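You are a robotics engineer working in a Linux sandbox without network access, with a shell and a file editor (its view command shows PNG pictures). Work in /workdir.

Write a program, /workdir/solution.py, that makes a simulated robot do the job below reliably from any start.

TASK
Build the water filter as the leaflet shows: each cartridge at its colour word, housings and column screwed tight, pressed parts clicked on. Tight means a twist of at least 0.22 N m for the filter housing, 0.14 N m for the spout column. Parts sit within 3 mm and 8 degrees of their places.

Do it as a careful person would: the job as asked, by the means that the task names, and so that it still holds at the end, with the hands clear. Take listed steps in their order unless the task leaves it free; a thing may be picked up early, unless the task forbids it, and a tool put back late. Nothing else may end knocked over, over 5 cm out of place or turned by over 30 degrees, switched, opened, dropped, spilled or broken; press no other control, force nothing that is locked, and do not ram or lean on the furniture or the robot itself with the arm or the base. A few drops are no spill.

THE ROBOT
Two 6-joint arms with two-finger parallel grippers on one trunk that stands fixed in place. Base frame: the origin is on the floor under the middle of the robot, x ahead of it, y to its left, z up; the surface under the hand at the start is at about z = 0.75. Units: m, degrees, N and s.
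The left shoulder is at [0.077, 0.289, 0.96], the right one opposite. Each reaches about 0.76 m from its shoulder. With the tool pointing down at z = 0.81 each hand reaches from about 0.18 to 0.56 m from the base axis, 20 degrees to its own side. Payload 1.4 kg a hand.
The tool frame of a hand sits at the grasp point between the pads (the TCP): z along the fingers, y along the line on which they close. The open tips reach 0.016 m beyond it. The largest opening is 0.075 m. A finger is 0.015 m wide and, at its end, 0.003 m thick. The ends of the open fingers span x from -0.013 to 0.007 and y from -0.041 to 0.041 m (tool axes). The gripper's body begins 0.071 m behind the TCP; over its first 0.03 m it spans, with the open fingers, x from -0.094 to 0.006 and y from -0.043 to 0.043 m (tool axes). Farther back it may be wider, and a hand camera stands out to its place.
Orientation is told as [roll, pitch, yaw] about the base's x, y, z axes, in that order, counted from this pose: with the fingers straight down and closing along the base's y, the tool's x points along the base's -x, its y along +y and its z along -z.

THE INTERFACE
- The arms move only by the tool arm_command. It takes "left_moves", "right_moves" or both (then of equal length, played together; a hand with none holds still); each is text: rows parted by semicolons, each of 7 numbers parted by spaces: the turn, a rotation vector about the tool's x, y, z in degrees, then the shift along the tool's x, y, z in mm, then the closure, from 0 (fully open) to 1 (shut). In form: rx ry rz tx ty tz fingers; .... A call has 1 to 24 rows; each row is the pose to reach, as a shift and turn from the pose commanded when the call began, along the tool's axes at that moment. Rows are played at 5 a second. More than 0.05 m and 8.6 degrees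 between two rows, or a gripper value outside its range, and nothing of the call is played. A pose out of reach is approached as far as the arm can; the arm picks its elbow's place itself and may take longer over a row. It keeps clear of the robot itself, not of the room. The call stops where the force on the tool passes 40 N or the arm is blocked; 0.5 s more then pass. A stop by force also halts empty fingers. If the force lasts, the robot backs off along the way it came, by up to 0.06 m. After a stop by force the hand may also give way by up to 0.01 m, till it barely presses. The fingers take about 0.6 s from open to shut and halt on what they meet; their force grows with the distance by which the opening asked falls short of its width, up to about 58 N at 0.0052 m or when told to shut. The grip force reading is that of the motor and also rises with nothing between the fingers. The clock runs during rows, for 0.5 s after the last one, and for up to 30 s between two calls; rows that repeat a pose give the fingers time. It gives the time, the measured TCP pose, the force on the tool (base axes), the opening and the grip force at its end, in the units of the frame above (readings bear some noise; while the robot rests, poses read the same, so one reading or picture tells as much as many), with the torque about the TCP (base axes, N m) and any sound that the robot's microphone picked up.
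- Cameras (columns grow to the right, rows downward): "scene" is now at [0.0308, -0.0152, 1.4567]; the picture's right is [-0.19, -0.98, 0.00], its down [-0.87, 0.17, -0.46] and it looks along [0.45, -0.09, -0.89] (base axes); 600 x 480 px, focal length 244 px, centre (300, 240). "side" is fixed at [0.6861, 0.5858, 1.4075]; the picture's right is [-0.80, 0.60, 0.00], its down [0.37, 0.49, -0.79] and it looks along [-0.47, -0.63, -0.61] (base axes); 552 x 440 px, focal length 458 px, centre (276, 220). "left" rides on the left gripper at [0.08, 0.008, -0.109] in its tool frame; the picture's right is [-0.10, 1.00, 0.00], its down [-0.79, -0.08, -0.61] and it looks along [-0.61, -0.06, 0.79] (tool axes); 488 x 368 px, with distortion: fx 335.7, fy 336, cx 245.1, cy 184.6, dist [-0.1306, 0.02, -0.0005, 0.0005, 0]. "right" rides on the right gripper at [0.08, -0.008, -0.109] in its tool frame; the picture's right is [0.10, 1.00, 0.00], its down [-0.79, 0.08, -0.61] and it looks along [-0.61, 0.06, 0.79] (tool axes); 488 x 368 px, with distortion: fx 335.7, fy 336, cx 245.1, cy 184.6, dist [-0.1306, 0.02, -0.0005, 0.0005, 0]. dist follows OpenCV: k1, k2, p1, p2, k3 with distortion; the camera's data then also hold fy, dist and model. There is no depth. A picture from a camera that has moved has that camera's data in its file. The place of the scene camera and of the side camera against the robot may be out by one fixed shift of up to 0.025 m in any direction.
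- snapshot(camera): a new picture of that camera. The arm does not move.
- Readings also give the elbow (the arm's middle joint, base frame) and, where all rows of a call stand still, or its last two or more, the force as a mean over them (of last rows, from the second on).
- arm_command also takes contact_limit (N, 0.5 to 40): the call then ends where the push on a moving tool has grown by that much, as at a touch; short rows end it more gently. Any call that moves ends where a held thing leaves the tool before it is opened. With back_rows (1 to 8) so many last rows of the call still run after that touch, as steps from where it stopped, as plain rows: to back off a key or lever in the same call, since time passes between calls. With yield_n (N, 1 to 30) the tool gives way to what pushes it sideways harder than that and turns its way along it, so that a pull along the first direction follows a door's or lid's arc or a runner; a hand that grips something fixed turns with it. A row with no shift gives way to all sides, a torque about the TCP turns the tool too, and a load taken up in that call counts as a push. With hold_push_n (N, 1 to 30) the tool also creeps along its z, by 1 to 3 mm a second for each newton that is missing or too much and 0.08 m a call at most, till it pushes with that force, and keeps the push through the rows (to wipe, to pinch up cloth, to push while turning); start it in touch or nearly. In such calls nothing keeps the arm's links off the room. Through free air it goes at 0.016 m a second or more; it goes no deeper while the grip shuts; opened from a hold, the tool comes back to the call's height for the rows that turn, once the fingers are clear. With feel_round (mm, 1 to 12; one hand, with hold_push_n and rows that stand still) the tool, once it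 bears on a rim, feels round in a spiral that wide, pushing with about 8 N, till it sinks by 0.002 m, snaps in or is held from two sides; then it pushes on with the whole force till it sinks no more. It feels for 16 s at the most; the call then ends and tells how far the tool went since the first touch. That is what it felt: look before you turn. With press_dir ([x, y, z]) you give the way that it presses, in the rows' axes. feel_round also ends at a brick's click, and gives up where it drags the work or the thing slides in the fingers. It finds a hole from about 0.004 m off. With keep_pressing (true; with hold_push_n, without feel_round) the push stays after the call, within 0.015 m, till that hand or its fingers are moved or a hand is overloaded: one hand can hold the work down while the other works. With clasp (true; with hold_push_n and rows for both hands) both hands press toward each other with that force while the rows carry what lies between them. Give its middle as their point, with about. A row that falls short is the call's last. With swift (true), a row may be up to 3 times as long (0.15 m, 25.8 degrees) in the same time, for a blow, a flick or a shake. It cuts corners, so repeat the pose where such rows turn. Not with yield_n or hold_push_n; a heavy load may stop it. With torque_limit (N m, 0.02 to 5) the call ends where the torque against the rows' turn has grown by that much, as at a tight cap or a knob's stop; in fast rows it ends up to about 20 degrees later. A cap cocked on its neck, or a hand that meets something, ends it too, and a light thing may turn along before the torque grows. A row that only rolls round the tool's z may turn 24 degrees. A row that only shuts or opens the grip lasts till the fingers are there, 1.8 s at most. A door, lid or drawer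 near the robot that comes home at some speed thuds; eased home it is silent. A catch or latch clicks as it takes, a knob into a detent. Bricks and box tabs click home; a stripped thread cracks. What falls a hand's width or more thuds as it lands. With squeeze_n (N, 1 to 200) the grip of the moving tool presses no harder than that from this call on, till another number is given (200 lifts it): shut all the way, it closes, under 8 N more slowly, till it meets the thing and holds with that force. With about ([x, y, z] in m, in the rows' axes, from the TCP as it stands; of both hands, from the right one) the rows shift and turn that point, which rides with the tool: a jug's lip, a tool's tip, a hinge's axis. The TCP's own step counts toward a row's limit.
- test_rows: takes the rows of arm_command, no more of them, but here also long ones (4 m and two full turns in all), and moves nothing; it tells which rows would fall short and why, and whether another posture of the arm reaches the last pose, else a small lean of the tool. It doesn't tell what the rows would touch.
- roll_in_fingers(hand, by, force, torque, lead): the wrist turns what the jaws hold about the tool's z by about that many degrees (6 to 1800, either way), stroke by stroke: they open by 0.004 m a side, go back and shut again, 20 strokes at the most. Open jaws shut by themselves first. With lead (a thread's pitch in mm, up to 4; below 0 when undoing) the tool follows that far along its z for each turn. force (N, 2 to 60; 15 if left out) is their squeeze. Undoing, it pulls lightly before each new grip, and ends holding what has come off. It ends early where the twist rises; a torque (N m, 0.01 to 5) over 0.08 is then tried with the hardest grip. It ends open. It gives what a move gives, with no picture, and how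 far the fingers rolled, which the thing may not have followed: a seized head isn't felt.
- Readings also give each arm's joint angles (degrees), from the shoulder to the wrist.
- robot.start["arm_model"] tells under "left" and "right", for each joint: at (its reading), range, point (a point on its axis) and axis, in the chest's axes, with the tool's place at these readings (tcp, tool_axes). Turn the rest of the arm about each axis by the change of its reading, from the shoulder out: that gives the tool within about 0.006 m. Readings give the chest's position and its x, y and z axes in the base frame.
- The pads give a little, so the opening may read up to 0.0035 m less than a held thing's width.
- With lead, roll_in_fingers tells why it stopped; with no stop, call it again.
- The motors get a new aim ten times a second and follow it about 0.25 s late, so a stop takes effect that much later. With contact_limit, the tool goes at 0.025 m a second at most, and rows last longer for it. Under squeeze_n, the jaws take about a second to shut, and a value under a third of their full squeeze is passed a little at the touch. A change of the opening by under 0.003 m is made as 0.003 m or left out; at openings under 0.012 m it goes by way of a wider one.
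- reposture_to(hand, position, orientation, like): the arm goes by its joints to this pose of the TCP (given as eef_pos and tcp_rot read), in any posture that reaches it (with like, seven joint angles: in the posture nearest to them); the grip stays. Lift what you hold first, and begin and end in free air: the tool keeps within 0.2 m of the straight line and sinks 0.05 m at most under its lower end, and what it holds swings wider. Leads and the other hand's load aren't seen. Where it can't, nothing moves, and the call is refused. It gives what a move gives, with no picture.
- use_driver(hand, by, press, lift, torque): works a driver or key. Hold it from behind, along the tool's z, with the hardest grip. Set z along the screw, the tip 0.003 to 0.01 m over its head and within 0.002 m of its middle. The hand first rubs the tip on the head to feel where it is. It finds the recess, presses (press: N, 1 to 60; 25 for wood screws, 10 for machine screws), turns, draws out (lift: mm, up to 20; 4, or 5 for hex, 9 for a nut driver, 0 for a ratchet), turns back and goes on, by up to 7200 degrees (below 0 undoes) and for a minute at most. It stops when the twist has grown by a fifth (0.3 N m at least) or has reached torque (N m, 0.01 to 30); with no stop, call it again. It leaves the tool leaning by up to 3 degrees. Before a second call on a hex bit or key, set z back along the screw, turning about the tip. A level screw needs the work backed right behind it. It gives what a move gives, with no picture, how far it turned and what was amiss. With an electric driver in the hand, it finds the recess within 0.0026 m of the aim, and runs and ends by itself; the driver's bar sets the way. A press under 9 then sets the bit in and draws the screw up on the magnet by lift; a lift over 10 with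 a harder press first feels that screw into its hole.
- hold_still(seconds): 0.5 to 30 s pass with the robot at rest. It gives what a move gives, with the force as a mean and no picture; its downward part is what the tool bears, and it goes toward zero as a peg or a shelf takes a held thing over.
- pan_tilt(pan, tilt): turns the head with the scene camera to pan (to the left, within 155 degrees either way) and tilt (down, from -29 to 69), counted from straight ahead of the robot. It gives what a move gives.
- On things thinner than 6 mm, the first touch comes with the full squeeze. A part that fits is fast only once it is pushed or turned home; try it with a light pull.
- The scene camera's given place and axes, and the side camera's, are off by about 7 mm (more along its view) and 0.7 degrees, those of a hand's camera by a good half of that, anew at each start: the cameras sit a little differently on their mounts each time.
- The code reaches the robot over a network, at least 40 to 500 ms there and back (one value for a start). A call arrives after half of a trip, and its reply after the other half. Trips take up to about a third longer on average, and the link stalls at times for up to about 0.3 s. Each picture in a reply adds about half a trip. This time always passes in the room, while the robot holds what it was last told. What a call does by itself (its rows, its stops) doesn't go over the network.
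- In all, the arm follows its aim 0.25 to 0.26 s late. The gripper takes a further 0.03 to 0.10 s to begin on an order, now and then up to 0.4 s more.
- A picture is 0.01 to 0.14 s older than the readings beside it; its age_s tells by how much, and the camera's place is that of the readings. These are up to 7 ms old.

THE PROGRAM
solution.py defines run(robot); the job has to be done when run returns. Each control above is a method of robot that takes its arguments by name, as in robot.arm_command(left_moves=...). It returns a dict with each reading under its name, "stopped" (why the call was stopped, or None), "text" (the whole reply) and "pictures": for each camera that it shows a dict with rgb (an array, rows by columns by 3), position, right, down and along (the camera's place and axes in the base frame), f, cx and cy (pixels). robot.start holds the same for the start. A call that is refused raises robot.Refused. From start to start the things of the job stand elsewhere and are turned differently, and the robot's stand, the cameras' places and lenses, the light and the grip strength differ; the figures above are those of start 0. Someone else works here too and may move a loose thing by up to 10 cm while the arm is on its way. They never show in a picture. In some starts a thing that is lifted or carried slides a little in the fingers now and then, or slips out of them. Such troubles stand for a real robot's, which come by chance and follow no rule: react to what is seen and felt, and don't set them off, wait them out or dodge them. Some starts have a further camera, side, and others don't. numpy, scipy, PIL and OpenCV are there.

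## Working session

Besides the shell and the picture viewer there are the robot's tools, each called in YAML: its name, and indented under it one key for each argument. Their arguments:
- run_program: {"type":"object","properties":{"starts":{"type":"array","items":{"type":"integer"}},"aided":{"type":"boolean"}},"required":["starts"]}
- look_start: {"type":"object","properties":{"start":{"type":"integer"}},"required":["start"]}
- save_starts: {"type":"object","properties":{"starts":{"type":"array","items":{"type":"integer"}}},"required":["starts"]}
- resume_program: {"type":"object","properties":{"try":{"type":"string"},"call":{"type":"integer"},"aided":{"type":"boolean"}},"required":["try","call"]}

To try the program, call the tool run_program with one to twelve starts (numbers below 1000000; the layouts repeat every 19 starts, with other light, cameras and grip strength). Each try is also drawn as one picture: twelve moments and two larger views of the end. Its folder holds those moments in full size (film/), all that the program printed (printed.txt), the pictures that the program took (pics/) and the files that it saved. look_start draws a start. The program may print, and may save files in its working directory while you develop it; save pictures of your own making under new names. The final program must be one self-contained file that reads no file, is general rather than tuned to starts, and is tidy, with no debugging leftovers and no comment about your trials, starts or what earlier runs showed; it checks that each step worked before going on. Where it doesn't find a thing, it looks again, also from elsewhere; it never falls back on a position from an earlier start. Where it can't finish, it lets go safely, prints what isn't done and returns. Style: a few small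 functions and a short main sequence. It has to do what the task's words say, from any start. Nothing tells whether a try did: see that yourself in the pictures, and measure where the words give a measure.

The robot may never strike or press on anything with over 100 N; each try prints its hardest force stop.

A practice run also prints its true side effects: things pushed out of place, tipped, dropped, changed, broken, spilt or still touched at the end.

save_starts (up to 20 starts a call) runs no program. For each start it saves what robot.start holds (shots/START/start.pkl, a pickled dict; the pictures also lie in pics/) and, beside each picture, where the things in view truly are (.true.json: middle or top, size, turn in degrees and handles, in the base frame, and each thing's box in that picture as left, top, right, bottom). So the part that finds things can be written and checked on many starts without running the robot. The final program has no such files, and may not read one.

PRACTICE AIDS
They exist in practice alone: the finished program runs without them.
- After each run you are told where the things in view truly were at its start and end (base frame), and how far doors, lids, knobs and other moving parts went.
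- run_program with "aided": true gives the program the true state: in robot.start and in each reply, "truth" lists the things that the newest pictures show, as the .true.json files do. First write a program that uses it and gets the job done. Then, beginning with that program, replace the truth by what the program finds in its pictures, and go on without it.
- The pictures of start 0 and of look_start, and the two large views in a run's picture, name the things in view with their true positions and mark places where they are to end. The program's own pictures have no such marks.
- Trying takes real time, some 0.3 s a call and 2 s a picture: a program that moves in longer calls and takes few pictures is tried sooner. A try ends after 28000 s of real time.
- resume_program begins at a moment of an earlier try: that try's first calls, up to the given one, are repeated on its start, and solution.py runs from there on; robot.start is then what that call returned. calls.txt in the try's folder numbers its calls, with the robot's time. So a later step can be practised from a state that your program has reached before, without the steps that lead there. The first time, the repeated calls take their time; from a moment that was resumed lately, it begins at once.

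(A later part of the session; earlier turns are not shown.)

```bash
cd /workdir && cat src/j_*.py src/k_*.py src/dev.py
```

```text
# ---------------------------------------------------------------- picking and putting

def sightings(bench, hand, thing):
    """Views of a thing: from where the hand is, and then from other sides."""
    middle = thing.pose()[:3, 3] + UP * thing.shape.height / 2
    for T in itertools.chain([None], itertools.islice(bench.vantages(hand, middle), 3)):
        if T is not None:
            bench.move(hand, T)
        view = hand.look()
        if bench.on_base(middle):
            bench.see_base(view)
        yield view


def locate(bench, view, thing, shifts=()):
    """Notes where the view shows a loose thing. True if it does."""
    def standing(T, z):
        return T if ring else flat(*T[:2, 3], z, heading(T)) @ frame(turn(1, rad(thing.part.lean)))

    old, ring = thing.pose(), thing.kind == 'seal'
    thing.put(standing(old, TABLE + DECK if bench.on_base(old[:3, 3]) else TRAY))
    doubt = spread((7, 7, 1), (5, 5, 2.5)) if ring else spread((.3, .3, 8 if thing.shape.keyed else .01), (5, 5, 1.8))
    T, quality = bench.measure(view, thing, doubt, shifts)
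    seen = quality >= (.33 if thing.kind in ('column', 'strainer', 'elbow', 'seal') else SEEN)
    thing.put(standing(T, T[2, 3]) if seen else old)
    return seen


def differ(A, B, millimetres, degrees):
    x = untwist(inv(A) @ B)
    return norm(x[3:]) > millimetres * MM or norm(x[:3]) > rad(degrees)


def holds(hand, grip):
    return -3 * MM < hand.width - grip.width < 2.2 * MM


def pick_up(bench, hand, thing, grip):
    """Grips a thing from above, and lifts it."""
    if apart(hand.pose(), thing.pose() @ grip.frame) > 12 * MM or differ(hand.pose(), thing.pose() @ grip.frame, 200, 15):
        bench.move(hand, raised(thing.pose() @ grip.frame, clear_of(thing, grip)))
    hand.go(raised(thing.pose() @ grip.frame, 10 * MM), step=15 * MM)
    hand.go(thing.pose() @ grip.frame, step=5 * MM, free=False)
    if thing.kind != 'seal' and locate(bench, hand.look(), thing) and differ(hand.pose(), thing.pose() @ grip.frame, 3.5, 5):
        hand.go(thing.pose() @ grip.frame, step=5 * MM, free=False)
    say('   at grasp', deg(inv(thing.pose() @ grip.frame) @ hand.pose()))
    if not differ(hand.pose(), thing.pose() @ grip.frame, 9, 8):
        hand.jaws(0, 6 if thing.kind == 'seal' else 2, squeeze_n=thing.part.squeeze)
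    say('   width %.1f of %.1f' % (hand.width*1000, grip.width*1000))
    if not holds(hand, grip):
        thing.failed.append(hand.pose())
        withdraw(hand, thing, grip)
        raise Mishap(f'the fingers missed the {thing.kind}')
    if thing.kind not in ('seal', 'spout') and not bench.on_base(thing.pose()[:3, 3]):
        bench.vacant.append(thing.pose()[:3, 3])
    hand.load, hand.grip = thing, grip
    thing.put(thing.pose(), hand.pose)
    thing.local[1, 3] -= carry(thing.local, (0, WALL * MM * (thing.kind == 'seal'), grip.level))[1]
    gripped = hand.pose()
    lifted = raised(gripped, min(clear_of(thing, grip), 35 * MM))
    hand.go(lifted, step=10 * MM)
    say('   lag %.1f' % ((lifted[2,3]-hand.pose()[2,3])*1000))
    if thing.kind == 'seal' and lifted[2, 3] - hand.pose()[2, 3] > 7.5 * MM:
        hand.go(gripped, step=3 * MM, free=False)
        thing.failed.append(hand.pose())
        let_go(hand, thing.pose(), world)
        raise Mishap('the tray came up with the seal')
    if thing.shape.tall:
        with contextlib.suppress(Mishap):
            inspect(bench, hand)
    if hand.grip.level > grip.level + 8 * MM:
        say('   SLID %.1f' % ((hand.grip.level-grip.level)*1000))
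        hand.go(hand.nearest(raised(hand.pose(), hand.grip.level - grip.level)), step=10 * MM)


def withdraw(hand, thing, grip):
    """Eases off, opens and rises clear of the thing."""
    hand.play(hand.q)
    hand.jaws(grip.width + ROOM)
    hand.go(hand.nearest(raised(hand.pose(), clear_of(thing, grip))), step=12 * MM)


def let_go(hand, T, carrier):
    thing, hand.load = hand.load, None
    thing.put(T, carrier)
    withdraw(hand, thing, hand.grip)


def in_fingers(bench, view, thing, grip):
    """The pose of a held thing that has either kept its place in the fingers or slid, and how well that suits the view."""
    def shifts(depth):
        ahead = unit(np.cross(view.tool[:3, 1], UP))
        return np.array([ahead * x + UP * z for x in np.arange(-7.5, 8, 1.5) for z in np.arange(1.5, -depth, -1.5)]) * MM

    if thing.kind == 'seal':
        kept, slid = bench.measure(view, thing, spread(4, 3)), bench.measure(view, thing, spread(12, 7), grid(15, 2 * MM))
        return slid if slid[1] > 1.35 * kept[1] or kept[1] < SEEN else kept
    lean, depth = (2.5, min((thing.shape.height - grip.level) / MM, 54)) if thing.shape.tall else (1, 5)
    turning = 8 if thing.shape.keyed else .1
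    kept = bench.measure(view, thing, spread((.7, 1 if thing.shape.keyed else lean, turning), (2.5, 1.5, 2), grip.level), shifts(2))
    slid = bench.measure(view, thing, spread((1, 7, turning), (3, 1.5, depth / 2), grip.level), shifts(depth))
    gain = np.subtract(*(agreement(view, thing.shape, T, level=True)[0] for T, _ in (slid, kept)))
    return slid if gain > .15 and slid[1] > kept[1] or kept[1] < SEEN and gain > 0 else kept


def inspect(bench, hand):
    """Looks how the held thing lies in the fingers. Gives the view."""
    thing, view = hand.load, hand.look()
    T, quality = in_fingers(bench, view, thing, hand.grip)
    if quality < SEEN or not holds(hand, hand.grip):
        raise Mishap(f'the {thing.kind} does not lie well in the fingers')
    level = hand.grip.level + thing.pose()[2, 3] - T[2, 3]
    thing.put(T)
    hand.grip = hand.grip._replace(frame=inv(thing.local), level=level)
    return view


def put_down(bench, hand, T):
    """Stands the held thing at the pose T."""
    bench.move(hand, hand.holding(raised(T, 20 * MM)))
    with contextlib.suppress(Mishap):
        inspect(bench, hand)
    hand.go(hand.holding(raised(T, 10 * MM)), hand.holding(raised(T, -5 * MM)), step=4 * MM, free=False)
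    say('   put down', deg(inv(T) @ hand.load.pose()))
    let_go(hand, flat(*hand.load.pose()[:2, 3], T[2, 3], heading(T)), world)


def fetch(bench, kind, seat):
    """Gets a part of this kind into a hand that can take it to the seat, if need be by way of a spot between."""
    for _ in range(10):
        things = bench.loose(kind)
        target = seat_site(bench, things[0], seat)
        thing = min(things, key=lambda thing: min(plan(bench, grips(kind), Site(bench, thing, thing.pose()), target).cost, 20)
                    + 30 * apart(thing.pose(), target.T))
        total, (_, hand, grip, poses), direct = plan_transfer(bench, thing, target)
        if total == np.inf:
            bench.lose(thing)
            raise Mishap(f'no hand can get at the {kind}')
        say('  plan', kind, (thing.pose()[:3,3]*1000).round(), '%.1f'%total, hand.side, 'direct' if direct else 'RELAY', about(poses[0] @ grip.frame), about(poses[1] @ grip.frame), 'level %d'%round(grip.level*1000))
        thing.put(poses[0])
        hand.opening = min(grip.width + ROOM, OPEN)
        bench.move(hand, raised(poses[0] @ grip.frame, clear_of(thing, grip)))
        if not any(locate(bench, view, thing, grid(15, 2 * MM)) for view in sightings(bench, hand, thing)):
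            say('  NOT THERE')
            bench.lose(thing)
        elif not differ(poses[0], thing.pose(), 9, 12) and Site(bench, thing, thing.pose()).cost(hand, grip, thing.pose()) < total + 6:
            pick_up(bench, hand, thing, grip)
            if direct:
                return hand
            put_down(bench, hand, poses[1])
    raise Mishap(f'the {kind} could not be fetched')


def recover(bench, keep):
    """After a mishap: gets the hands clear, and puts down what they still hold unless it is to be kept."""
    for hand in bench.hands:
        thing = hand.load
        if thing:
            thing.failed.append(hand.pose())
        hand.play(hand.q)
        if thing and not holds(hand, hand.grip):
            bench.lose(thing)
        if not hand.load:
            hand.jaws(max(hand.width + ROOM * (hand.opening < hand.width), hand.opening))
        for _ in range(8):
            if clearance(hand.pose(), hand.balls(), bench.obstacles(hand)) < 5 * MM:
                hand.go(hand.nearest(raised(hand.pose(), 25 * MM)), step=12 * MM)
        if hand.load and not keep:
            plans = [Site(bench, thing, T).best(hand, hand.grip) for T in free_spots(bench, thing)]
            put_down(bench, hand, min(plans, key=lambda plan: plan[0])[1])


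# ---------------------------------------------------------------- mounting

# Where to feel for a hole, along and across the hand's heading.
SEARCH = np.array([(1.7 * (i + j % 2 / 2), 1.5 * j, 0) for i in range(-5, 6) for j in range(-3, 4)]) * MM
ROCKING = (0, 0), (0, 4), (0, -4), (4, 0), (-4, 0), (0, 0)
PRESSED = {'elbow': 21, 'knob': 26, 'spout': 18}
# The thread's lead, and the twist to tighten it to, as read with the joints' friction in it.
THREADS = {'housing': (3 * MM, .5), 'column': (2 * MM, .42)}
TURNS, FIRST_TURN = 3 * 360, 45
COLLAR = Shape([(0, 14, 23, CLEAR)])
ASKEW = frame(turn(0, rad(-16.5)), (0, MM, 7.5 * MM)), frame(turn(0, rad(-22)), (0, 3 * MM, 8.5 * MM))
PINCHES = [wall_grip(24, .5, pitch, turn + off, (off / 15) ** 2)._replace(width=8 * MM)
           for pitch in PITCHES for turn in (0, 180) for off in (0, 15, -15, 30, -30, 45, -45)]


def seat_site(bench, thing, seat):
    T = bench.rig.base() @ seat
    tops = [other.top() - T[2, 3] for other in bench.things if other is not thing and other.under(T, thing.shape)]
    rise = max(tops + [thing.part.entry * MM]) + 12 * MM
    return Site(bench, thing, T, rise, range(4 if thing.kind in THREADS else 1), PRESSED.get(thing.kind, 0))


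def approach(bench, hand, seat):
    """Brings the held thing over its seat. Gives the pose that it is to have, as the camera sees it from there."""
    thing, sure = hand.load, False
    for _ in range(4):
        site = seat_site(bench, thing, seat)
        cost, T = site.best(hand, hand.grip)
        if cost == np.inf:
            break
        goal, local = hand.holding(raised(T, site.rise)), inv(bench.rig.base()) @ T
        bench.move(hand, goal)
        view = inspect(bench, hand)
        sure |= bench.see_base(view)
        T = bench.rig.base() @ local
        for support in bench.things:
            if support.mounted and support.shape.height > 50 * MM and apart(support.pose(), T) < 15 * MM:
                seen, quality = bench.measure(view, support, spread(.4, (1.5, 1.5, 1)), grid(7, 2 * MM))
                if quality >= SEEN:
                    T, sure = frame(p=(seen - support.pose())[:3] @ [0, 0, support.shape.height, 1]) @ T, True
        if not sure:
            bench.find_base(hand)
            sure = True
        elif not differ(goal, hand.holding(raised(T, site.rise)), 7, 5):
            return T
    raise Mishap(f'the {thing.kind} could not be brought to its place')


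def feel_in(hand, T):
    """Gives, one after the other, poses near T over which the held thing seems to go in. As the camera errs most along
    its line of sight, the height at which the rim is felt tells on which side the hole is."""
    part, axes = hand.load.part, turn(2, heading(hand.pose() @ frame(DOWN)))
    depth, needed = {'housing': (4, -7), 'column': (7, 3.3)}.get(hand.load.kind, (8, 3.3))
    offsets, rims = list(SEARCH), []
    for _ in range(14):
        likeliest = np.clip(.85 * (np.median(rims) - .8 * MM), -4 * MM, 4 * MM) if rims and needed > 0 else 0
        offset = offsets.pop(norm(np.subtract(offsets, [likeliest, 0, 0]) * [1, 1.4, 1], axis=1).argmin())
        seat = frame(p=axes @ offset) @ T
        say('     offset', offset[:2]*1000)
        rims.append(hand.peck(raised(seat, part.entry * MM), depth * MM))
        if rims[-1] > needed * MM:
            yield seat
        hand.go(hand.holding(raised(seat, (part.entry + 7) * MM)), step=5 * MM, free=False)
    raise Mishap(f'the {hand.load.kind} did not go in')


def set_in(hand, T):
    """Lowers the held thing onto its seat near the pose T, till it rests there. Gives that seat."""
    hand.heard = ''
    for seat in feel_in(hand, T):
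        hand.go(hand.holding(seat), step=4 * MM, free=False)
        height = hand.push(seat, 2.3)
        say('    pushed', deg(inv(seat) @ hand.load.pose()))
        if height < (hand.load.part.entry / 2 - 1) * MM or 'snap' in hand.heard:
            return seat


def press_on(hand, seat):
    """Pushes the held thing ever harder till it clicks."""
    most = PRESSED[hand.load.kind]
    pushes = [(force, 0, 0) for force in np.linspace(3, most, 5)[1:]] + [(most + 4, *lean) for lean in ROCKING]
    for force, *lean in pushes:
        if 'snap' not in hand.heard:
            hand.push(seat @ twist([*rad(lean), 0, 0, 0, 0]), force)
            say('    push %.0f'%force, lean, '%.1f'%(hand.height_over(seat)*1000), hand.heard, hand.robot.last[hand.side+'_ft_force'], hand.robot.last[hand.side+'_ft_torque'])
    hand.push(seat, 0)
    say('    eased', deg(inv(seat) @ hand.load.pose()))
    if 'snap' not in hand.heard:
        raise Mishap(f'the {hand.load.kind} did not click')


def swing(hand, T, G, first, last, step=7, **options):
    """Turns the tool, whose pose in the frame T is G, clockwise round T's upright from one angle to another.
    Gives the angle reached, and whether a twist stopped it."""
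    angles = np.linspace(first, last, int(abs(last - first) / step) + 2)[1:]
    poses = [T @ flat(0, 0, 0, -rad(angle)) @ G for angle in angles]
    stopped = hand.follow(poses, free=last < first, swift=step > 8, **options)
    return -np.degrees(heading(inv(T) @ hand.pose() @ inv(G))), stopped


def start_thread(hand, T):
    """Turns the held thing onto its thread till a pull shows that it has caught."""
    for seat in feel_in(hand, T):
        height = hand.push(seat, 2)
        swing(hand, raised(seat, height - 2 * MM), hand.grip.frame, 0, FIRST_TURN)
        turned = seat @ flat(0, 0, 0, -rad(FIRST_TURN))
        lift = hand.push(turned, -3) - height
        say('    thread height %.1f lift %.1f'%(height*1000, lift*1000))
        if lift < 5 * MM:
            hand.push(turned, 0)
            hand.load.turned = FIRST_TURN
            return
        swing(hand, raised(seat, height + lift), hand.grip.frame, FIRST_TURN, 0)


def tighten(hand, T, G, first, last, torque):
    """Turns on in small steps till the twist at rest is this high. Gives the angle reached, and whether it is."""
    for aim in np.arange(first + 2, last + 1, 2):
        angle, _ = swing(hand, T, G, aim - 1, aim, rest=2)
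        say('      static %.0f %.1f'%(aim-first,angle-first), hand.torque, hand.heard)
        if hand.torque >= torque:
            break
    return angle, hand.torque >= torque


def screw_home(bench, thing, seat):
    """Turns a thing down its thread stroke by stroke, and tightens it slowly."""
    (lead, torque), base = THREADS[thing.kind], bench.rig.base
    hand, grip, start, span = plan_strokes(bench, thing)
    say('  strokes', hand.side, about(start @ grip.frame), span, 'level %d'%round(grip.level*1000))
    hand.opening = min(grip.width + ROOM, OPEN)
    above = raised(start @ grip.frame, clear_of(thing, grip))
    bench.move(hand, above)
    found = (bench.measure(view, thing, spread(.3, (1.5, 1.5, 3)), grid(11, 2 * MM)) for view in sightings(bench, hand, thing))
    axis = next((T for T, quality in found if quality >= SEEN), None)
    low = flat(*(thing.pose() if axis is None else axis)[:2, 3], (base() @ seat)[2, 3], heading(start))
    angle, snug = 0, False
    if differ(hand.pose(), above, 15, 8):
        bench.move(hand, above)
    hand.go(raised(low, lead * max(TURNS - thing.turned, 0) / 360) @ grip.frame, step=10 * MM)
    while thing.turned < TURNS + 400:
        T = raised(low, lead * max(TURNS - thing.turned, 0) / 360)
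        first = min(angle, max(span / 2 - 15, 0)) if snug else 0
        swing(hand, T, grip.frame, angle, first, 15)
        hand.jaws(0, squeeze_n=58 if snug else 20)
        if not holds(hand, grip):
            if axis is None:
                bench.lose(thing)
            raise Mishap(f'the fingers missed the {thing.kind}')
        if snug:
            angle, stopped = tighten(hand, T, grip.frame, first, min(first + 32, span), torque)
        elif thing.turned + span < TURNS - 40:
            angle, stopped = swing(hand, T, grip.frame, first, span, 13)
        else:
            angle, stopped = swing(hand, T, grip.frame, first, span, torque_limit=.15)
        thing.turned += angle - first
        say('    stroke', snug, '%.0f..%.0f'%(first, angle), 'turned %.0f'%thing.turned, stopped, hand.robot.last[hand.side+'_ft_torque'], deg(inv(T) @ hand.pose() @ inv(grip.frame))[3:], hand.heard)
        if snug and stopped:
            withdraw(hand, thing, grip)
            return check_seated(bench, hand, thing, seat)
        snug = stopped
        hand.opening = grip.width + ROOM
    raise Mishap(f'the {thing.kind} did not come tight')


def low_side(view, seat):
    """How surely a seal is round the collar at the seat, and the heading of its low side if it hangs askew there."""
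    ring, eye, found = circle(UP * 2.3 * MM, WALL * MM, 0, 48)[0], carry(inv(seat), view.pose[:3, 3]), []
    for angle, askew in (None, None), *itertools.product(rad(range(0, 360, 15)), ASKEW):
        points = ring if angle is None else carry(flat(0, 0, 0, angle) @ askew, ring)
        pixels, seen = view.sight(points, seat)
        seen &= COLLAR.visible(points, eye)
        found.append((sample(likeness(view, BLACK), pixels)[seen].sum() / 255 / (seen.sum() + 1), angle))
    say('    seal flat %.2f'%found[0][0], 'hang %.2f %.0f'%(max(found[1:])[0], np.degrees(max(found[1:])[1])))
    return max(found, key=lambda one: one[0])


def lay_seal(hand, T):
    """Lowers the held seal over its collar till the fingertips are at the rim."""
    tips = carry(hand.holding(T), np.array([(6.5, 0, 16), (-6, 0, 16)]) * MM)[:, 2].min()
    low = hand.holding(raised(T, T[2, 3] - MM - tips))
    hand.go(raised(low, 12 * MM), low, step=3 * MM, free=False)
    say('    release', deg(inv(T) @ hand.load.pose()))


def settle_seal(bench, hand, thing):
    """Where a seal hangs askew on its collar, pinches its low side to the collar and lifts that till it falls."""
    for _ in range(4):
        found = (low_side(view, thing.pose()) for view in sightings(bench, hand, thing))
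        sure, angle = next((one for one in found if one[0] > .5), (0, None))
        if not sure:
            bench.lose(thing)
        if angle is None:
            break
        _, hand, grip, poses = plan(bench, PINCHES, Site(bench, thing, thing.pose() @ flat(0, 0, 0, angle), 35 * MM, keyed=True))
        hand.opening = grip.width + ROOM
        say('    pinch', hand.side, about(poses[0] @ grip.frame))
        bench.move(hand, raised(poses[0] @ grip.frame, 35 * MM))
        hand.go(poses[0] @ grip.frame, step=4 * MM, free=False)
        hand.jaws(0, 6, squeeze_n=3)
        say('    width %.1f'%(hand.width*1000), deg(inv(poses[0] @ grip.frame) @ hand.pose()), SEALS(thing))
        hand.go(raised(hand.pose(), 26 * MM), step=3 * MM, free=False, until='left the tool')
        say('    width %.1f'%(hand.width*1000), deg(inv(poses[0] @ grip.frame) @ hand.pose()), SEALS(thing))
        hand.jaws(grip.width + ROOM)
        hand.go(raised(poses[0] @ grip.frame, 40 * MM), step=10 * MM)
    if angle is not None or not sure:
        raise Mishap('the seal did not lie down round its collar')
    thing.mounted = True


def check_seated(bench, hand, thing, seat):
    """Looks, if need be from several sides, whether a thing sits on its seat."""
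    thing.put(bench.rig.base() @ seat, bench.rig.base)
    hidden = -1 if thing.kind in ('cap', *PRESSED, *THREADS) else thing.part.entry * MM
    for view in sightings(bench, hand, thing):
        T, quality = bench.measure(view, thing, spread((1, 1, 8), (1.5, 1.5, 2)), grid(5, 2 * MM), hidden)
        if quality >= SEEN and not differ(T, thing.pose(), 4.5, 7):
            thing.mounted = True
            return
    bench.lose(thing)
    raise Mishap(f'the {thing.kind} was not seen on its seat')


def mount(bench, kind, seat):
    """Puts a part of this kind on its seat, or goes on with one that is on the way there."""
    started = [thing for thing in bench.things if thing.kind == kind and thing.carrier == bench.rig.base and not thing.mounted]
    if started and kind in THREADS:
        return screw_home(bench, started[0], seat)
    if started and kind == 'seal':
        return settle_seal(bench, bench.nearer(started[0].pose()[:3, 3]), started[0])
    hand = next((hand for hand in bench.hands if hand.load), None) or fetch(bench, kind, seat)
    thing, T = hand.load, approach(bench, hand, seat)
    if kind == 'seal':
        lay_seal(hand, T)
        let_go(hand, raised(bench.rig.base() @ seat, -thing.part.seat * MM), bench.rig.base)
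        say('    truth', SEALS(thing))
        return settle_seal(bench, hand, thing)
    if kind in THREADS:
        start_thread(hand, T)
        let_go(hand, raised(bench.rig.base() @ seat, 3 * THREADS[kind][0]), bench.rig.base)
        return screw_home(bench, thing, seat)
    T = set_in(hand, T)
    if kind in PRESSED:
        press_on(hand, T)
    let_go(hand, bench.rig.base() @ seat, bench.rig.base)
    check_seated(bench, hand, thing, seat)


# ---------------------------------------------------------------- the job

def leaflet(rig):
    """The parts and their places on the base, in the leaflet's order."""
    colours = 'white cartridge', 'black cartridge', 'orange cartridge'
    sockets = sorted(range(3), key=lambda k: carry(rig.base(), SOCKETS[k])[1])
    return ([('seal', SOCKETS[k]) for k in sockets] + [(colours[k], SOCKETS[k]) for k in sockets]
            + [(kind, SOCKETS[k]) for kind in ('cap', 'housing') for k in sockets]
            + [('strainer', INLET), ('limiter', OUTLET), ('elbow', INLET), ('column', OUTLET), ('knob', PIN), ('spout', OUTLET)])


def persist(bench, action, *arguments):
    """Does a step, and tries again after a mishap."""
    for attempt in range(6):
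        try:
            if attempt:
                recover(bench, keep=attempt % 2 or arguments[:1] == ('spout',))
            return action(bench, *arguments)
        except Mishap as mishap:
            say('  MISHAP', mishap)
            trouble = mishap
    raise Unfinished(trouble)


def run(robot):
    bench, steps = Bench(robot), None
    try:
        persist(bench, Bench.take_stock)
        steps = leaflet(bench.rig)
        while steps:
            kind, place = steps[0]
            mark(bench, steps)
            persist(bench, mount, kind, flat(*place + UP * PARTS[kind].seat * MM, -np.pi / 2))
            steps.pop(0)
    except Unfinished as trouble:
        print(f'Stopped: {trouble}. Not mounted:', ', '.join(kind for kind, _ in steps) if steps else 'all parts')
        with contextlib.suppress(Mishap):
            recover(bench, keep=False)
    for hand in bench.hands:
        with contextlib.suppress(Mishap):
            hand.go(*bench.route(hand, hand.parking))


import resource,pickle,time,traceback
np.set_printoptions(precision=1,suppress=True,linewidth=200)
LOG=[];_out=open('dev.txt','w');TIGHT=lambda *a:None;ONLY=None;STOP=None;BLOB=None;SPY=[]
def say(*a): print(*a,file=_out,flush=True)
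def deg(T): x=untwist(T);return np.r_[np.degrees(x[:3]),x[3:]*1000].round(1)
def about(T):
    yaw=np.arctan2(T[1,1],T[0,1])-np.pi/2;z=turn(2,-yaw)@T[:3,2]
    return 'p%d y%d'%(round(np.degrees(np.arctan2(z[0],-z[2]))),round((np.degrees(yaw)+180)%360-180))
def extra(r):
    return {k:str(v)[:90] for k,v in r.items() if not(k.startswith(('left_','right_','chest','head','stopped')) or k in('text','time_s','truth','pictures') or 'allow a turn' in k or 'so far' in k)}
class Spy:
    def __init__(s,robot): s.r=robot;s.start=robot.start;s.Refused=robot.Refused;s.n=0;s.last=robot.start;s.truth=robot.start.get('truth',[]);SPY.append(s)
    def __getattr__(s,name):
        def call(**k):
            s.n+=1;r=getattr(s.r,name)(**k);s.truth=r.get('truth',s.truth)
            if name=='snapshot': s.pic=r['pictures'][k['camera']]
            else:
                s.last=r;o={a:b for a,b in k.items() if not a.endswith('_moves')}
                LOG.append(('call',s.n,name,k,{a:b for a,b in r.items() if a not in('pictures','truth','text')}))
                if (r.get('stopped') and 'torque grew' not in r['stopped']) or extra(r): say('   #%d %.0fs'%(s.n,r['time_s']),o or '',(r.get('stopped') or '')[:90],extra(r) or '')
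            return r
        return call
_look=Hand.look;_rgb=open('rgb.bin','wb')
def look(h):
    v=_look(h);v.n=h.robot.n;p=dict(h.robot.pic);rgb=p.pop('rgb');p['at']=_rgb.tell(),rgb.shape;_rgb.write(np.ascontiguousarray(rgb).tobytes());_rgb.flush();v.rec=dict(pic=p,q=h.q.copy(),mount=h.mount,x=h.rig.x.copy(),P=h.rig.P.copy(),width=h.width,truth=h.robot.truth,fits=[],things=[(t.kind,t.pose(),t.mounted) for t in BENCH[0].things])
    LOG.append(('snap',h.robot.n,h.side,v.rec));return v
Hand.look=look
def fitted(view,thing,T,quality,seen):
    view.rec['fits'].append((thing.kind,thing.pose(),T,quality,view.pose.copy()))
    say('    #%d fit'%view.n,thing.kind[:9],'held' if view.hand.load is thing else '','q %.2f seen %.2f'%(quality,seen),deg(inv(thing.pose())@T)[:3],((T-thing.pose())[:3,3]*1000).round(1),'z %.1f'%(T[2,3]*1000))
def TRUE(name,p):
    c=[t for t in SPY[0].truth if name in t['name']]
    return min(c,key=lambda t:norm(np.array(t['centre'][:2])-p[:2])) if c else {}
def SEALS(thing): t=TRUE('seal',thing.pose()[:3,3]);return t and (t['tilt'],t['foot_top_z'])
VN={}
def VAR(hand,name,options):
    VN[name]=VN.get(name,int(abs(SPY[0].start['left_eef_pos'][0]*1e4+SPY[0].start['right_eef_pos'][1]*1e4)))+1;o=options[VN[name]%len(options)];say('    VAR',name,o);return o
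BENCH=[];_init=Bench.__init__
def init(b,robot): _init(b,robot);BENCH.append(b)
Bench.__init__=init
HK=('asked','way','read','q','opening','trusted','aligned','aim','mount','width')
def mark(b,steps):
    n=SPY[0].n;car=lambda t:'base' if t.carrier==b.rig.base else 'world'
    th=lambda L:[(t.kind,car(t),t.local,t.mounted) for t in L]
    LOG.append(('mark',n,dict(x=b.rig.x.copy(),P=b.rig.P.copy(),hands=[{k:copy.deepcopy(getattr(h,k)) for k in HK} for h in b.hands],things=th(b.things),vacant=list(b.vacant),left=len(steps))))
    say('MARK',n,'t=%.0f'%SPY[0].last['time_s'],'step',19-len(steps) if not ONLY else 0,steps[0][0],'cpu %.0f'%time.process_time())
    if STOP and 19-len(steps)>=STOP: raise Unfinished('dev stop')
def restore(b,d):
    b.rig.x,b.rig.P,b.rig.found=d['x'].copy(),d['P'].copy(),True;b.vacant=list(d['vacant']);b.things=[]
    for h,s in zip(b.hands,d['hands']): vars(h).update(s)
    for kind,car,local,mounted in d['things']:
        t=Thing(kind,local);t.carrier=b.rig.base if car=='base' else world;t.mounted=mounted;b.things.append(t)
_run=run
def run(robot):
    global leaflet
    spy=Spy(robot)
    if BLOB:
        spy.n,d,start=pickle.loads(zlib.decompress(base64.b85decode(BLOB)));spy.start=spy.last=start;_leaflet=leaflet
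        Bench.take_stock=lambda b:restore(b,d);leaflet=lambda rig:_leaflet(rig)[-d['left']:]
    elif ONLY:
        _leaflet=leaflet;leaflet=lambda rig:[_leaflet(rig)[k-1] for k in ONLY]
    if not BLOB: LOG.append(('start',{k:v for k,v in robot.start.items() if k.startswith(('left_','right_','time'))}|{'pictures':{s:{k:v for k,v in robot.start['pictures'][s].items() if k!='rgb'} for s in('left','right')}}))
    try: _run(spy)
    except Exception: say(traceback.format_exc());print('EXC')
    say('END',spy.n,'t=%.0f'%spy.last['time_s'],'cpu %.0f'%time.process_time(),'rss',resource.getrusage(0).ru_maxrss//1000)
    if BLOB: LOG.append(('start',start))
    pickle.dump(LOG,open('log.pkl','wb'))
```

```bash
cd /workdir && ls runs | tail -15; df -h /workdir | tail -1; cat off.py t33.py st.sh t36.py
```

```text
025_start107
025_start111
025_start97
026_start106
027_start106
028_start100
028_start102
028_start106
028_start107
028_start111
028_start114
028_start115
028_start117
028_start127
028_start129
/dev/vda        252G  5.3G   76G   7% /
import glob,pickle,time,sys,os,json
for f in sorted(glob.glob('/workdir/src/[a-z]_*.py')): exec(compile(open(f).read(),f,'exec'))
exec(open('/workdir/src/dev.py').read().replace("open('dev.txt','w')","sys.stdout").replace("open('rgb.bin','wb')","None"))
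from vis import show,tile
np.set_printoptions(precision=2,suppress=True,linewidth=200)
class H_: load=None
def rundir(run): return sorted(glob.glob(f'/workdir/runs/{run}*'))[-1] if not os.path.isdir(f'/workdir/runs/{run}') else f'/workdir/runs/{run}'
def load(run):
    L=pickle.load(open(rundir(run)+'/log.pkl','rb'))
    if os.path.exists(rundir(run)+'/rgb.bin'):
        m=np.memmap(rundir(run)+'/rgb.bin',np.uint8,'r')
        for l in L:
            if l[0]=='snap': a,sh=l[3]['pic']['at'];l[3]['pic']['rgb']=np.asarray(m[a:a+np.prod(sh)]).reshape(sh)
    return L
def mkview(l,x=None):
    d=l[3];rig=Rig();rig.x=(d.get('x2',d['x']) if x is None else x).copy();rig.P=d['P'].copy();h=H_();h.side=l[2];h.q=d['q'];h.mount=d['mount'];h.width=d['width']
    v=View(d['pic'],rig.camera(h));v.rig=rig;v.hand=h;v.tool=rig.tool(h.side,h.q);v.raw=d['pic']['rgb'];v.truth=d['truth'];v.n=l[1];v.side=l[2];v.fits=d.get('fits',[]);v.things=d.get('things',[]);v.rec={'fits':[]}
    v.gripper=v.project(gripper_pieces(h.width),v.tool);v.mask();v.q=h.q;v.tag=d.get('tag')
    return v
def views(run,ns=None): return [mkview(l) for l in load(run) if l[0]=='snap' and (ns is None or l[1] in ns)]
def benchof(v):
    b=Bench.__new__(Bench);b.rig=v.rig;b.things=[];b.vacant=[];b.phantoms=[];b.backdrop=[]
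    for k,T,m in v.things: t=Thing(k,T);t.mounted=m;b.things.append(t)
    return b
def label(im,t):
    im=np.ascontiguousarray(im);cv2.putText(im,str(t),(4,18),0,.6,(255,255,0),2);return im
def overlay(v):
    out=[]
    for kind,T0,T,q,pose in v.fits:
        p=v.pose;v.pose=pose;out.append((v.project(PARTS[kind].shape.outline(carry(inv(T),pose[:3,3]))[0],T),(255,0,255) if q>.2 else (255,255,0)));v.pose=p
    return out
def mosaic(V,cols=4,s=1,out='v/a.png',pts=overlay,box=None):
    tile([label(show(v.raw,None,s,box=box,gain=200/np.percentile(v.raw,97),pts=pts(v))[::-1,::-1],f'#{v.n}') for v in V],out,cols)
if __name__=='__main__':
    ns=set()
    for a in sys.argv[2].split(','): a=a.split('-');ns|=set(range(int(a[0]),int(a[-1])+1))
    V=views(sys.argv[1],ns);mosaic(V,int(sys.argv[3]) if len(sys.argv)>3 else min(4,len(V)),float(sys.argv[4]) if len(sys.argv)>4 else 1);print([v.n for v in V])
from off import *
run=sys.argv[1];last={}
for l in load(run):
    if l[0]=='snap':
        b=[t for t in l[3]['truth'] if t['name']=='filter base']
        for t in l[3]['truth']:
            if any(k in t['name'] for k in sys.argv[2:]):
                s=(tuple(t['centre']),t['yaw'],t['tilt'])
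                if last.get(t['name'])!=s: print('#%d'%l[1],t['name'][-7:],s,'base',b and b[0]['yaw'],end='; ')
                last[t['name']]=s
print()
st () 
{ 
    awk -v a="step $2 " -v b="step $(($3+1)) " 'index($0,"MARK")==1&&index($0,a){p=1} index($0,"MARK")==1&&index($0,b){p=0} p' runs/$1/dev.txt | cut -c1-${4:-140}
}
from t34 import *
V=data(RUNS);sh=PARTS['elbow'].shape;E=[]
for v in V:
    b=benchof(v);b.mask(v,v.T,sh);row=[]
    for off in(0,12,-12):
        T=fine_heading(v,sh,v.Tt@flat(0,0,0,rad(off)),12);row.append(np.degrees(heading(inv(v.Tt)@T)))
    T2=fit(v,sh,T,spread((.5,.5,3),(1,1,1)),T)[0];row.append(np.degrees(heading(inv(v.Tt)@T2)))
    E.append(row);e=unit(carry(inv(v.Tt),v.pose[:3,3])-[0,0,.03])
    if abs(np.array(row)).max()>2.5: print(v.run[-3:],v.n,'held' if v.held else '',e,np.round(row,1),'%.2f'%agreement(v,sh.front(),T)[0],'d%.2f'%norm(v.pose[:3,3]-T[:3,3]))
print(np.std(E,0),np.mean(E,0),np.median(np.abs(E),0))
```

```bash
cd /workdir && cp -r src src_v6 && cat t34.py && cat ed.py && for r in 100 102 107 111 114 115 117 129; do echo == $r; . ./st.sh; st 028_start$r 18 18 150 | head -30; done
```

```text
from off import *
# elbow data set: views with a fitted elbow and its true heading
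def data(runs,kind='elbow'):
    out=[]
    for run in runs:
        L=load(run);byaw=None
        for l in L:
            if l[0]!='snap': continue
            d=l[3];b=[t for t in d['truth'] if t['name']=='filter base'];byaw=b[0]['yaw'] if b else byaw
            f=[f for f in d.get('fits',[]) if f[0]==kind];t=[t for t in d['truth'] if kind in t['name'] and 'column' not in t['name']]
            if not f or not t or f[0][3]<.3: continue
            v=mkview(l);v.pose=f[0][4];T=f[0][2]
            yaw=rad(t[0]['yaw']-90-byaw)+d['x'][50]
            v.held=abs(norm(v.tool[:3,3]-T[:3,3]))<.04;v.run=run;v.T0=f[0][1];v.T=T;v.Tt=frame(p=T[:3,3])@flat(0,0,0,yaw-heading(T))@frame(T[:3,:3]);out.append(v)
    return out
RUNS=[os.path.basename(d) for d in sorted(glob.glob('runs/028_*'))]+['025_start97','025_start100']
if __name__=='__main__':
    V=data(RUNS);print(len(V));ims=[]
    for v in V[int(sys.argv[1])::int(sys.argv[2])][:15]:
        sh=PARTS['elbow'].shape;m=v.project(np.array([[.008,0,.022]]),v.Tt)[0];h=int(10/norm(v.pose[:3,3]-v.T[:3,3]))
        x0,y0=int(np.clip(m[0]-h,0,488-2*h)),int(np.clip(m[1]-h,0,368-2*h))
        pts=[(v.project(sh.outline(carry(inv(v.Tt),v.pose[:3,3]))[0],v.Tt),(255,255,0))]
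        ims.append(label(show(v.raw,None,310/(2*h),box=(x0,y0,x0+2*h,y0+2*h),gain=260/np.percentile(v.raw,97),pts=pts)[::-1,::-1],f'{v.run[-3:]}#{v.n} %.0f'%np.degrees(heading(inv(v.Tt)@v.T))))
    tile(ims,'v/a.png',5)
def sub(p,*pairs):
    import glob
    p=glob.glob('/workdir/src/'+p+'*.py')[0];s=open(p).read()
    for old,new in zip(pairs[::2],pairs[1::2]):
        assert s.count(old)==1,(p,old,s.count(old));s=s.replace(old,new)
    open(p,'w').write(s)
== 100
== 102
MARK 709 t=1408 step 18 spout cpu 87
  plan spout [ 510. -539.  754.] 0.2 right direct p20 y0 p20 y6 level 46
    #711 fit spout  q 0.47 seen 0.76 [ 0.1 -0.   0.5] [-2.6 -6.6 -0.7] z 753.0
    #714 fit spout  q 0.48 seen 0.93 [ 0.3 -0.1  0.2] [ 0.7  3.6 -0.6] z 753.1
   at grasp [ 0.1  0.2  0.3  1.2 -1.1  0.9]
   width 7.9 of 8.4
   lag 3.9
    #718 fit spout held q 0.48 seen 0.72 [-0.1  0.3  2.4] [2.3 1.  2.2] z 786.1
    #718 fit spout held q 0.55 seen 0.67 [-0.7 -3.2  2.1] [-3.2  1.   8.1] z 792.0
    #721 fit spout held q 0.72 seen 0.56 [ 0.3  0.2 -0.3] [-0.9 -0.6  1. ] z 866.1
    #721 fit spout held q 0.75 seen 0.55 [ 0.3  0.9 -0.3] [-0.6 -0.6  1.1] z 866.1
    base True [-0.1  0.5  0.6]
    #721 fit column  q 0.40 seen 0.74 [-0.1  0.   0. ] [-0.7 -0.1  0.7] z 780.7
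     offset [0. 0.]
     peck tries 2 miss [ 0.2 -0.7] depth -5.3
     offset [-3.4  0. ]
     peck tries 1 miss [-0.7  0. ] depth -5.1
     offset [-5.1  0. ]
     peck tries 1 miss [ 0.  -0.4] depth -5.3
     offset [-4.2 -1.5]
     peck tries 2 miss [0.8 0.2] depth -5.0
     offset [-4.2  1.5]
     peck tries 2 miss [-0.9  0.5] depth -5.1
     offset [-1.7  0. ]
     peck tries 2 miss [-0.9  0.3] depth -4.8
     offset [-2.5 -1.5]
     peck tries 1 miss [0.9 0.4] depth -4.6
     offset [-2.5  1.5]
     peck tries 2 miss [ 0.6 -0.1] depth -4.8
     offset [-6.8  0. ]
== 107
== 111
MARK 947 t=1755 step 18 spout cpu 84
  plan spout [ 412. -440.  754.] 0.3 right direct p20 y0 p20 y2 level 46
    #949 fit spout  q 0.61 seen 0.74 [ 0.   0.  -1.8] [ 0.5  1.4 -0.2] z 753.5
    #952 fit spout  q 0.61 seen 0.96 [0.3 0.  1.4] [-1.  -0.   2.3] z 756.0
   at grasp [ 0.1 -0.   0.1  0.4 -0.7  2.1]
   width 7.7 of 8.4
   lag 1.7
    #956 fit spout held q 0.71 seen 0.70 [-0.6  0.8 -1.4] [1.  0.4 1.2] z 790.2
    #956 fit spout held q 0.75 seen 0.72 [-0.4  2.1 -1. ] [-1.   0.4  3.7] z 792.7
    #959 fit spout held q 0.59 seen 0.70 [-0.1  0.5 -0.4] [-1.4 -0.   1.8] z 863.2
    #959 fit spout held q 0.72 seen 0.72 [0.2 1.2 0.4] [-3.1 -0.1  4.1] z 865.5
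    base True [ 0.1 -0.3  0.3]
    #959 fit column  q 0.53 seen 0.43 [-0.3  0.1  0. ] [-1.  -0.1 -0.3] z 779.7
     offset [0. 0.]
     peck tries 2 miss [-0.1 -0.5] depth 7.1
    pushed [ 0.  -0.2 -0.  -0.4 -0.4 -1.1]
    push 7 [0, 0] -2.5  [-0.5, -1.1, 6.9] [-0.02, 0.03, 0.05]
    push 10 [0, 0] -3.5  [0.4, -0.3, 11.7] [0.02, 0.07, -0.01]
   #967 1787s   {'heard': 'snap'}
    push 14 [0, 0] -5.2 snap [0.2, -0.1, 14.2] [-0.02, 0.28, 0.02]
    eased [-0.1  0.3 -0.1 -1.3 -0.  -2.1]
    base False [ 0. -0. -0.]
    #972 fit spout  q 0.52 seen 0.72 [0.4 0.  1.4] [ 0.4 -0.5  0.6] z 840.6
END 974 t=1798 cpu 87 rss 269
== 114
MARK 692 t=1730 step 18 spout cpu 140
  plan spout [ 324. -494.  754.] 0.5 right direct p20 y0 p20 y1 level 46
    #695 fit spout  q 0.48 seen 0.76 [0.1 0.  2.8] [ 0.3 -3.8 -0.5] z 753.2
    #698 fit spout  q 0.61 seen 0.96 [ 0.3  0.2 -2.7] [ 2.2  1.  -1. ] z 752.7
   at grasp [-0.6 -0.  -2.6  2.  -2.  -1.7]
   width 7.7 of 8.4
   lag -0.0
    #701 fit spout held q 0.61 seen 0.71 [-0.8  0.3 -0.2] [ 0.4  0.5 -0.8] z 787.2
    #701 fit spout held q 0.63 seen 0.71 [-0.8  1.5 -0.5] [ 2.5  0.6 -2.4] z 785.6
    #704 fit spout held q 0.57 seen 0.71 [ 0.   0.4 -0.1] [-0.1 -0.   0.3] z 865.0
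    #704 fit spout held q 0.56 seen 0.74 [-0.1  0.6  0.2] [-3.3  0.   3.5] z 868.2
    base False [0. 0. 0.]
    #704 fit column  q 0.48 seen 0.48 [-0.2 -0.  -0. ] [ 0.4 -0.7  0.3] z 780.3
     offset [0. 0.]
     peck tries 2 miss [-0.3 -0.4] depth 4.1
    pushed [ 0.3  0.  -0.1  1.3  1.4  8.7]
     offset [3.4 0. ]
     peck tries 2 miss [ 0.3 -0.1] depth 5.4
    pushed [-0.3 -0.1  0.   0.7 -0.8  0.8]
    push 7 [0, 0] -5.1  [1.2, -0.4, 7.2] [-0.01, -0.01, 0.0]
   #717 1786s   {'heard': 'snap'}
    push 10 [0, 0] -6.5 snap [0.8, -0.6, 13.0] [-0.02, 0.14, 0.01]
    eased [-0.2 -0.3 -0.2 -0.4 -0.9 -5.8]
    base False [0. 0. 0.]
    #722 fit spout  q 0.51 seen 0.71 [ 1.1 -0.2  2.7] [ 0.5 -0.6  0.9] z 840.9
END 724 t=1800 cpu 143 rss 263
== 115
MARK 720 t=1621 step 18 spout cpu 79
  plan spout [ 490. -548.  754.] 0.2 right direct p20 y0 p20 y1 level 46
    #722 fit spout  q 0.49 seen 0.83 [-0.1 -0.   0.7] [ 3.7 -3.8 -0.1] z 753.6
    #725 fit spout  q 0.64 seen 0.94 [ 0.1  0.1 -2.2] [0.6 2.8 1. ] z 754.7
   at grasp [-0.3  0.2 -0.   2.1 -0.8  2.3]
   width 8.0 of 8.4
   lag 3.2
    #729 fit spout held q 0.57 seen 0.73 [-0.   0.4  2.4] [ 1.6 -0.2 -0.4] z 786.2
    #729 fit spout held q 0.64 seen 0.65 [0.2 1.  0.5] [0.  0.  1.5] z 788.0
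    #732 fit spout held q 0.59 seen 0.67 [0.2 0.1 0.5] [-0.6  0.1  0.4] z 864.8
    #732 fit spout held q 0.58 seen 0.65 [ 0.2 -0.2  0.4] [-0.7  0.1  0.4] z 864.7
    base True [-0.2  0.5  0.5]
    #732 fit column  q 0.51 seen 0.50 [-0.2  0.   0. ] [-0.2 -0.2  0.1] z 780.1
     offset [0. 0.]
     peck tries 3 miss [-0.2  0.4] depth 3.8
    pushed [ 0.1 -0.3  0.   1.6  0.2  0.3]
    push 7 [0, 0] -0.2  [-0.4, 0.0, 9.7] [0.02, -0.03, 0.02]
    push 10 [0, 0] -0.7  [-0.7, -0.5, 11.3] [0.01, -0.03, -0.02]
   #741 1662s   {'heard': 'snap'}
    push 14 [0, 0] -2.5 snap [-3.0, -0.7, 15.9] [-0.07, -0.05, -0.03]
    eased [ 0.  -0.2  0.1  1.5 -0.3 -0.4]
    base False [-0.  0.  0.]
    #746 fit spout  q 0.57 seen 0.81 [0.6 0.2 0.8] [-0.7  0.3  0.2] z 840.2
END 748 t=1676 cpu 81 rss 271
== 117
MARK 650 t=1410 step 18 spout cpu 78
  plan spout [ 408. -490.  754.] 0.3 right direct p20 y0 p20 y1 level 46
    #652 fit spout  q 0.61 seen 0.71 [-0.  0. -1.] [2.1 0.4 0. ] z 753.7
    #655 fit spout  q 0.62 seen 0.96 [0.1 0.1 0.4] [-0.6  0.4  1.2] z 754.9
   at grasp [0.3 0.2 0.4 0.3 0.  1.2]
   width 7.6 of 8.4
   lag 0.9
    #658 fit spout held q 0.55 seen 0.68 [0.  0.4 0.2] [-0.3  0.3  0.6] z 789.9
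    #658 fit spout held q 0.63 seen 0.68 [0.2 1.9 0.6] [-1.3  0.3  1.9] z 791.3
    #661 fit spout held q 0.58 seen 0.68 [0.1 0.1 0.2] [ 0.2 -0.1 -0.5] z 858.6
    #661 fit spout held q 0.64 seen 0.68 [0.3 2.  0.4] [-0.3 -0.2  0.7] z 859.8
    base True [0.1 0.2 0.1]
    #661 fit column  q 0.42 seen 0.43 [-0.2  0.2  0. ] [-1.3 -0.1 -0.3] z 779.7
     offset [0. 0.]
     peck tries 2 miss [ 0.1 -0.1] depth 7.9
    pushed [ 0.2  0.2  0.1 -1.8 -0.6 -1.7]
    push 7 [0, 0] -2.7  [-0.7, -0.1, 7.8] [-0.03, 0.0, 0.01]
   #668 1444s   {'heard': 'snap'}
    push 10 [0, 0] -4.4 snap [1.7, 0.8, 11.4] [-0.1, 0.22, -0.02]
    eased [ 0.1  0.4 -0.  -2.4 -1.1 -2.1]
    base False [0. 0. 0.]
    #673 fit spout  q 0.51 seen 0.78 [-0.6  0.3 -0.9] [ 0.2 -0.1  0.3] z 840.3
END 675 t=1455 cpu 80 rss 269
== 129
MARK 691 t=1539 step 18 spout cpu 79
  plan spout [ 342. -440.  754.] 0.4 right direct p20 y0 p20 y4 level 46
    #693 fit spout  q 0.56 seen 0.76 [0.1 0.1 2.2] [ 0.5  0.7 -0.3] z 753.4
    #696 fit spout  q 0.61 seen 0.94 [0.1 0.  3.8] [0.2 0.7 0.4] z 754.1
   at grasp [ 1.7  0.   3.5  2.1 -0.3  1.5]
   width 7.8 of 8.4
   lag -2.5
    #699 fit spout held q 0.68 seen 0.70 [-0.3  0.9 -4.5] [-0.7  0.3  1.5] z 792.6
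    #699 fit spout held q 0.71 seen 0.70 [-0.2  1.9 -4.4] [-0.   0.2  1.3] z 792.4
    #702 fit spout held q 0.56 seen 0.67 [-0.3  0.   1.6] [ 0.2  0.2 -0.1] z 864.1
    #702 fit spout held q 0.57 seen 0.68 [-0.5  0.5  1.7] [ 0.4  0.3 -0.2] z 864.0
    base True [ 0.1 -0.3  0.3]
    #702 fit column  q 0.52 seen 0.48 [-0.2  0.  -0. ] [-0.3 -0.1  0. ] z 780.0
     offset [0. 0.]
     peck tries 1 miss [-0.6 -0.1] depth 8.7
    pushed [-0.2  0.3 -0.1 -0.2 -0.7 -0.7]
    push 7 [0, 0] -1.3  [0.0, 0.6, 7.4] [0.02, -0.01, 0.05]
    push 10 [0, 0] -1.9  [0.7, 0.2, 12.4] [0.02, -0.04, 0.01]
   #709 1576s   {'heard': 'snap'}
    push 14 [0, 0] -3.2 snap [-0.5, -1.9, 15.7] [0.1, 0.05, 0.01]
    eased [-0.4  0.4 -0.2 -1.1 -1.  -1.7]
    base True [-0.   0.1  0.6]
    #714 fit spout  q 0.48 seen 0.83 [-0.3  0.3 -1.9] [-0.3  0.2 -0.9] z 839.1
END 716 t=1589 cpu 82 rss 269
```

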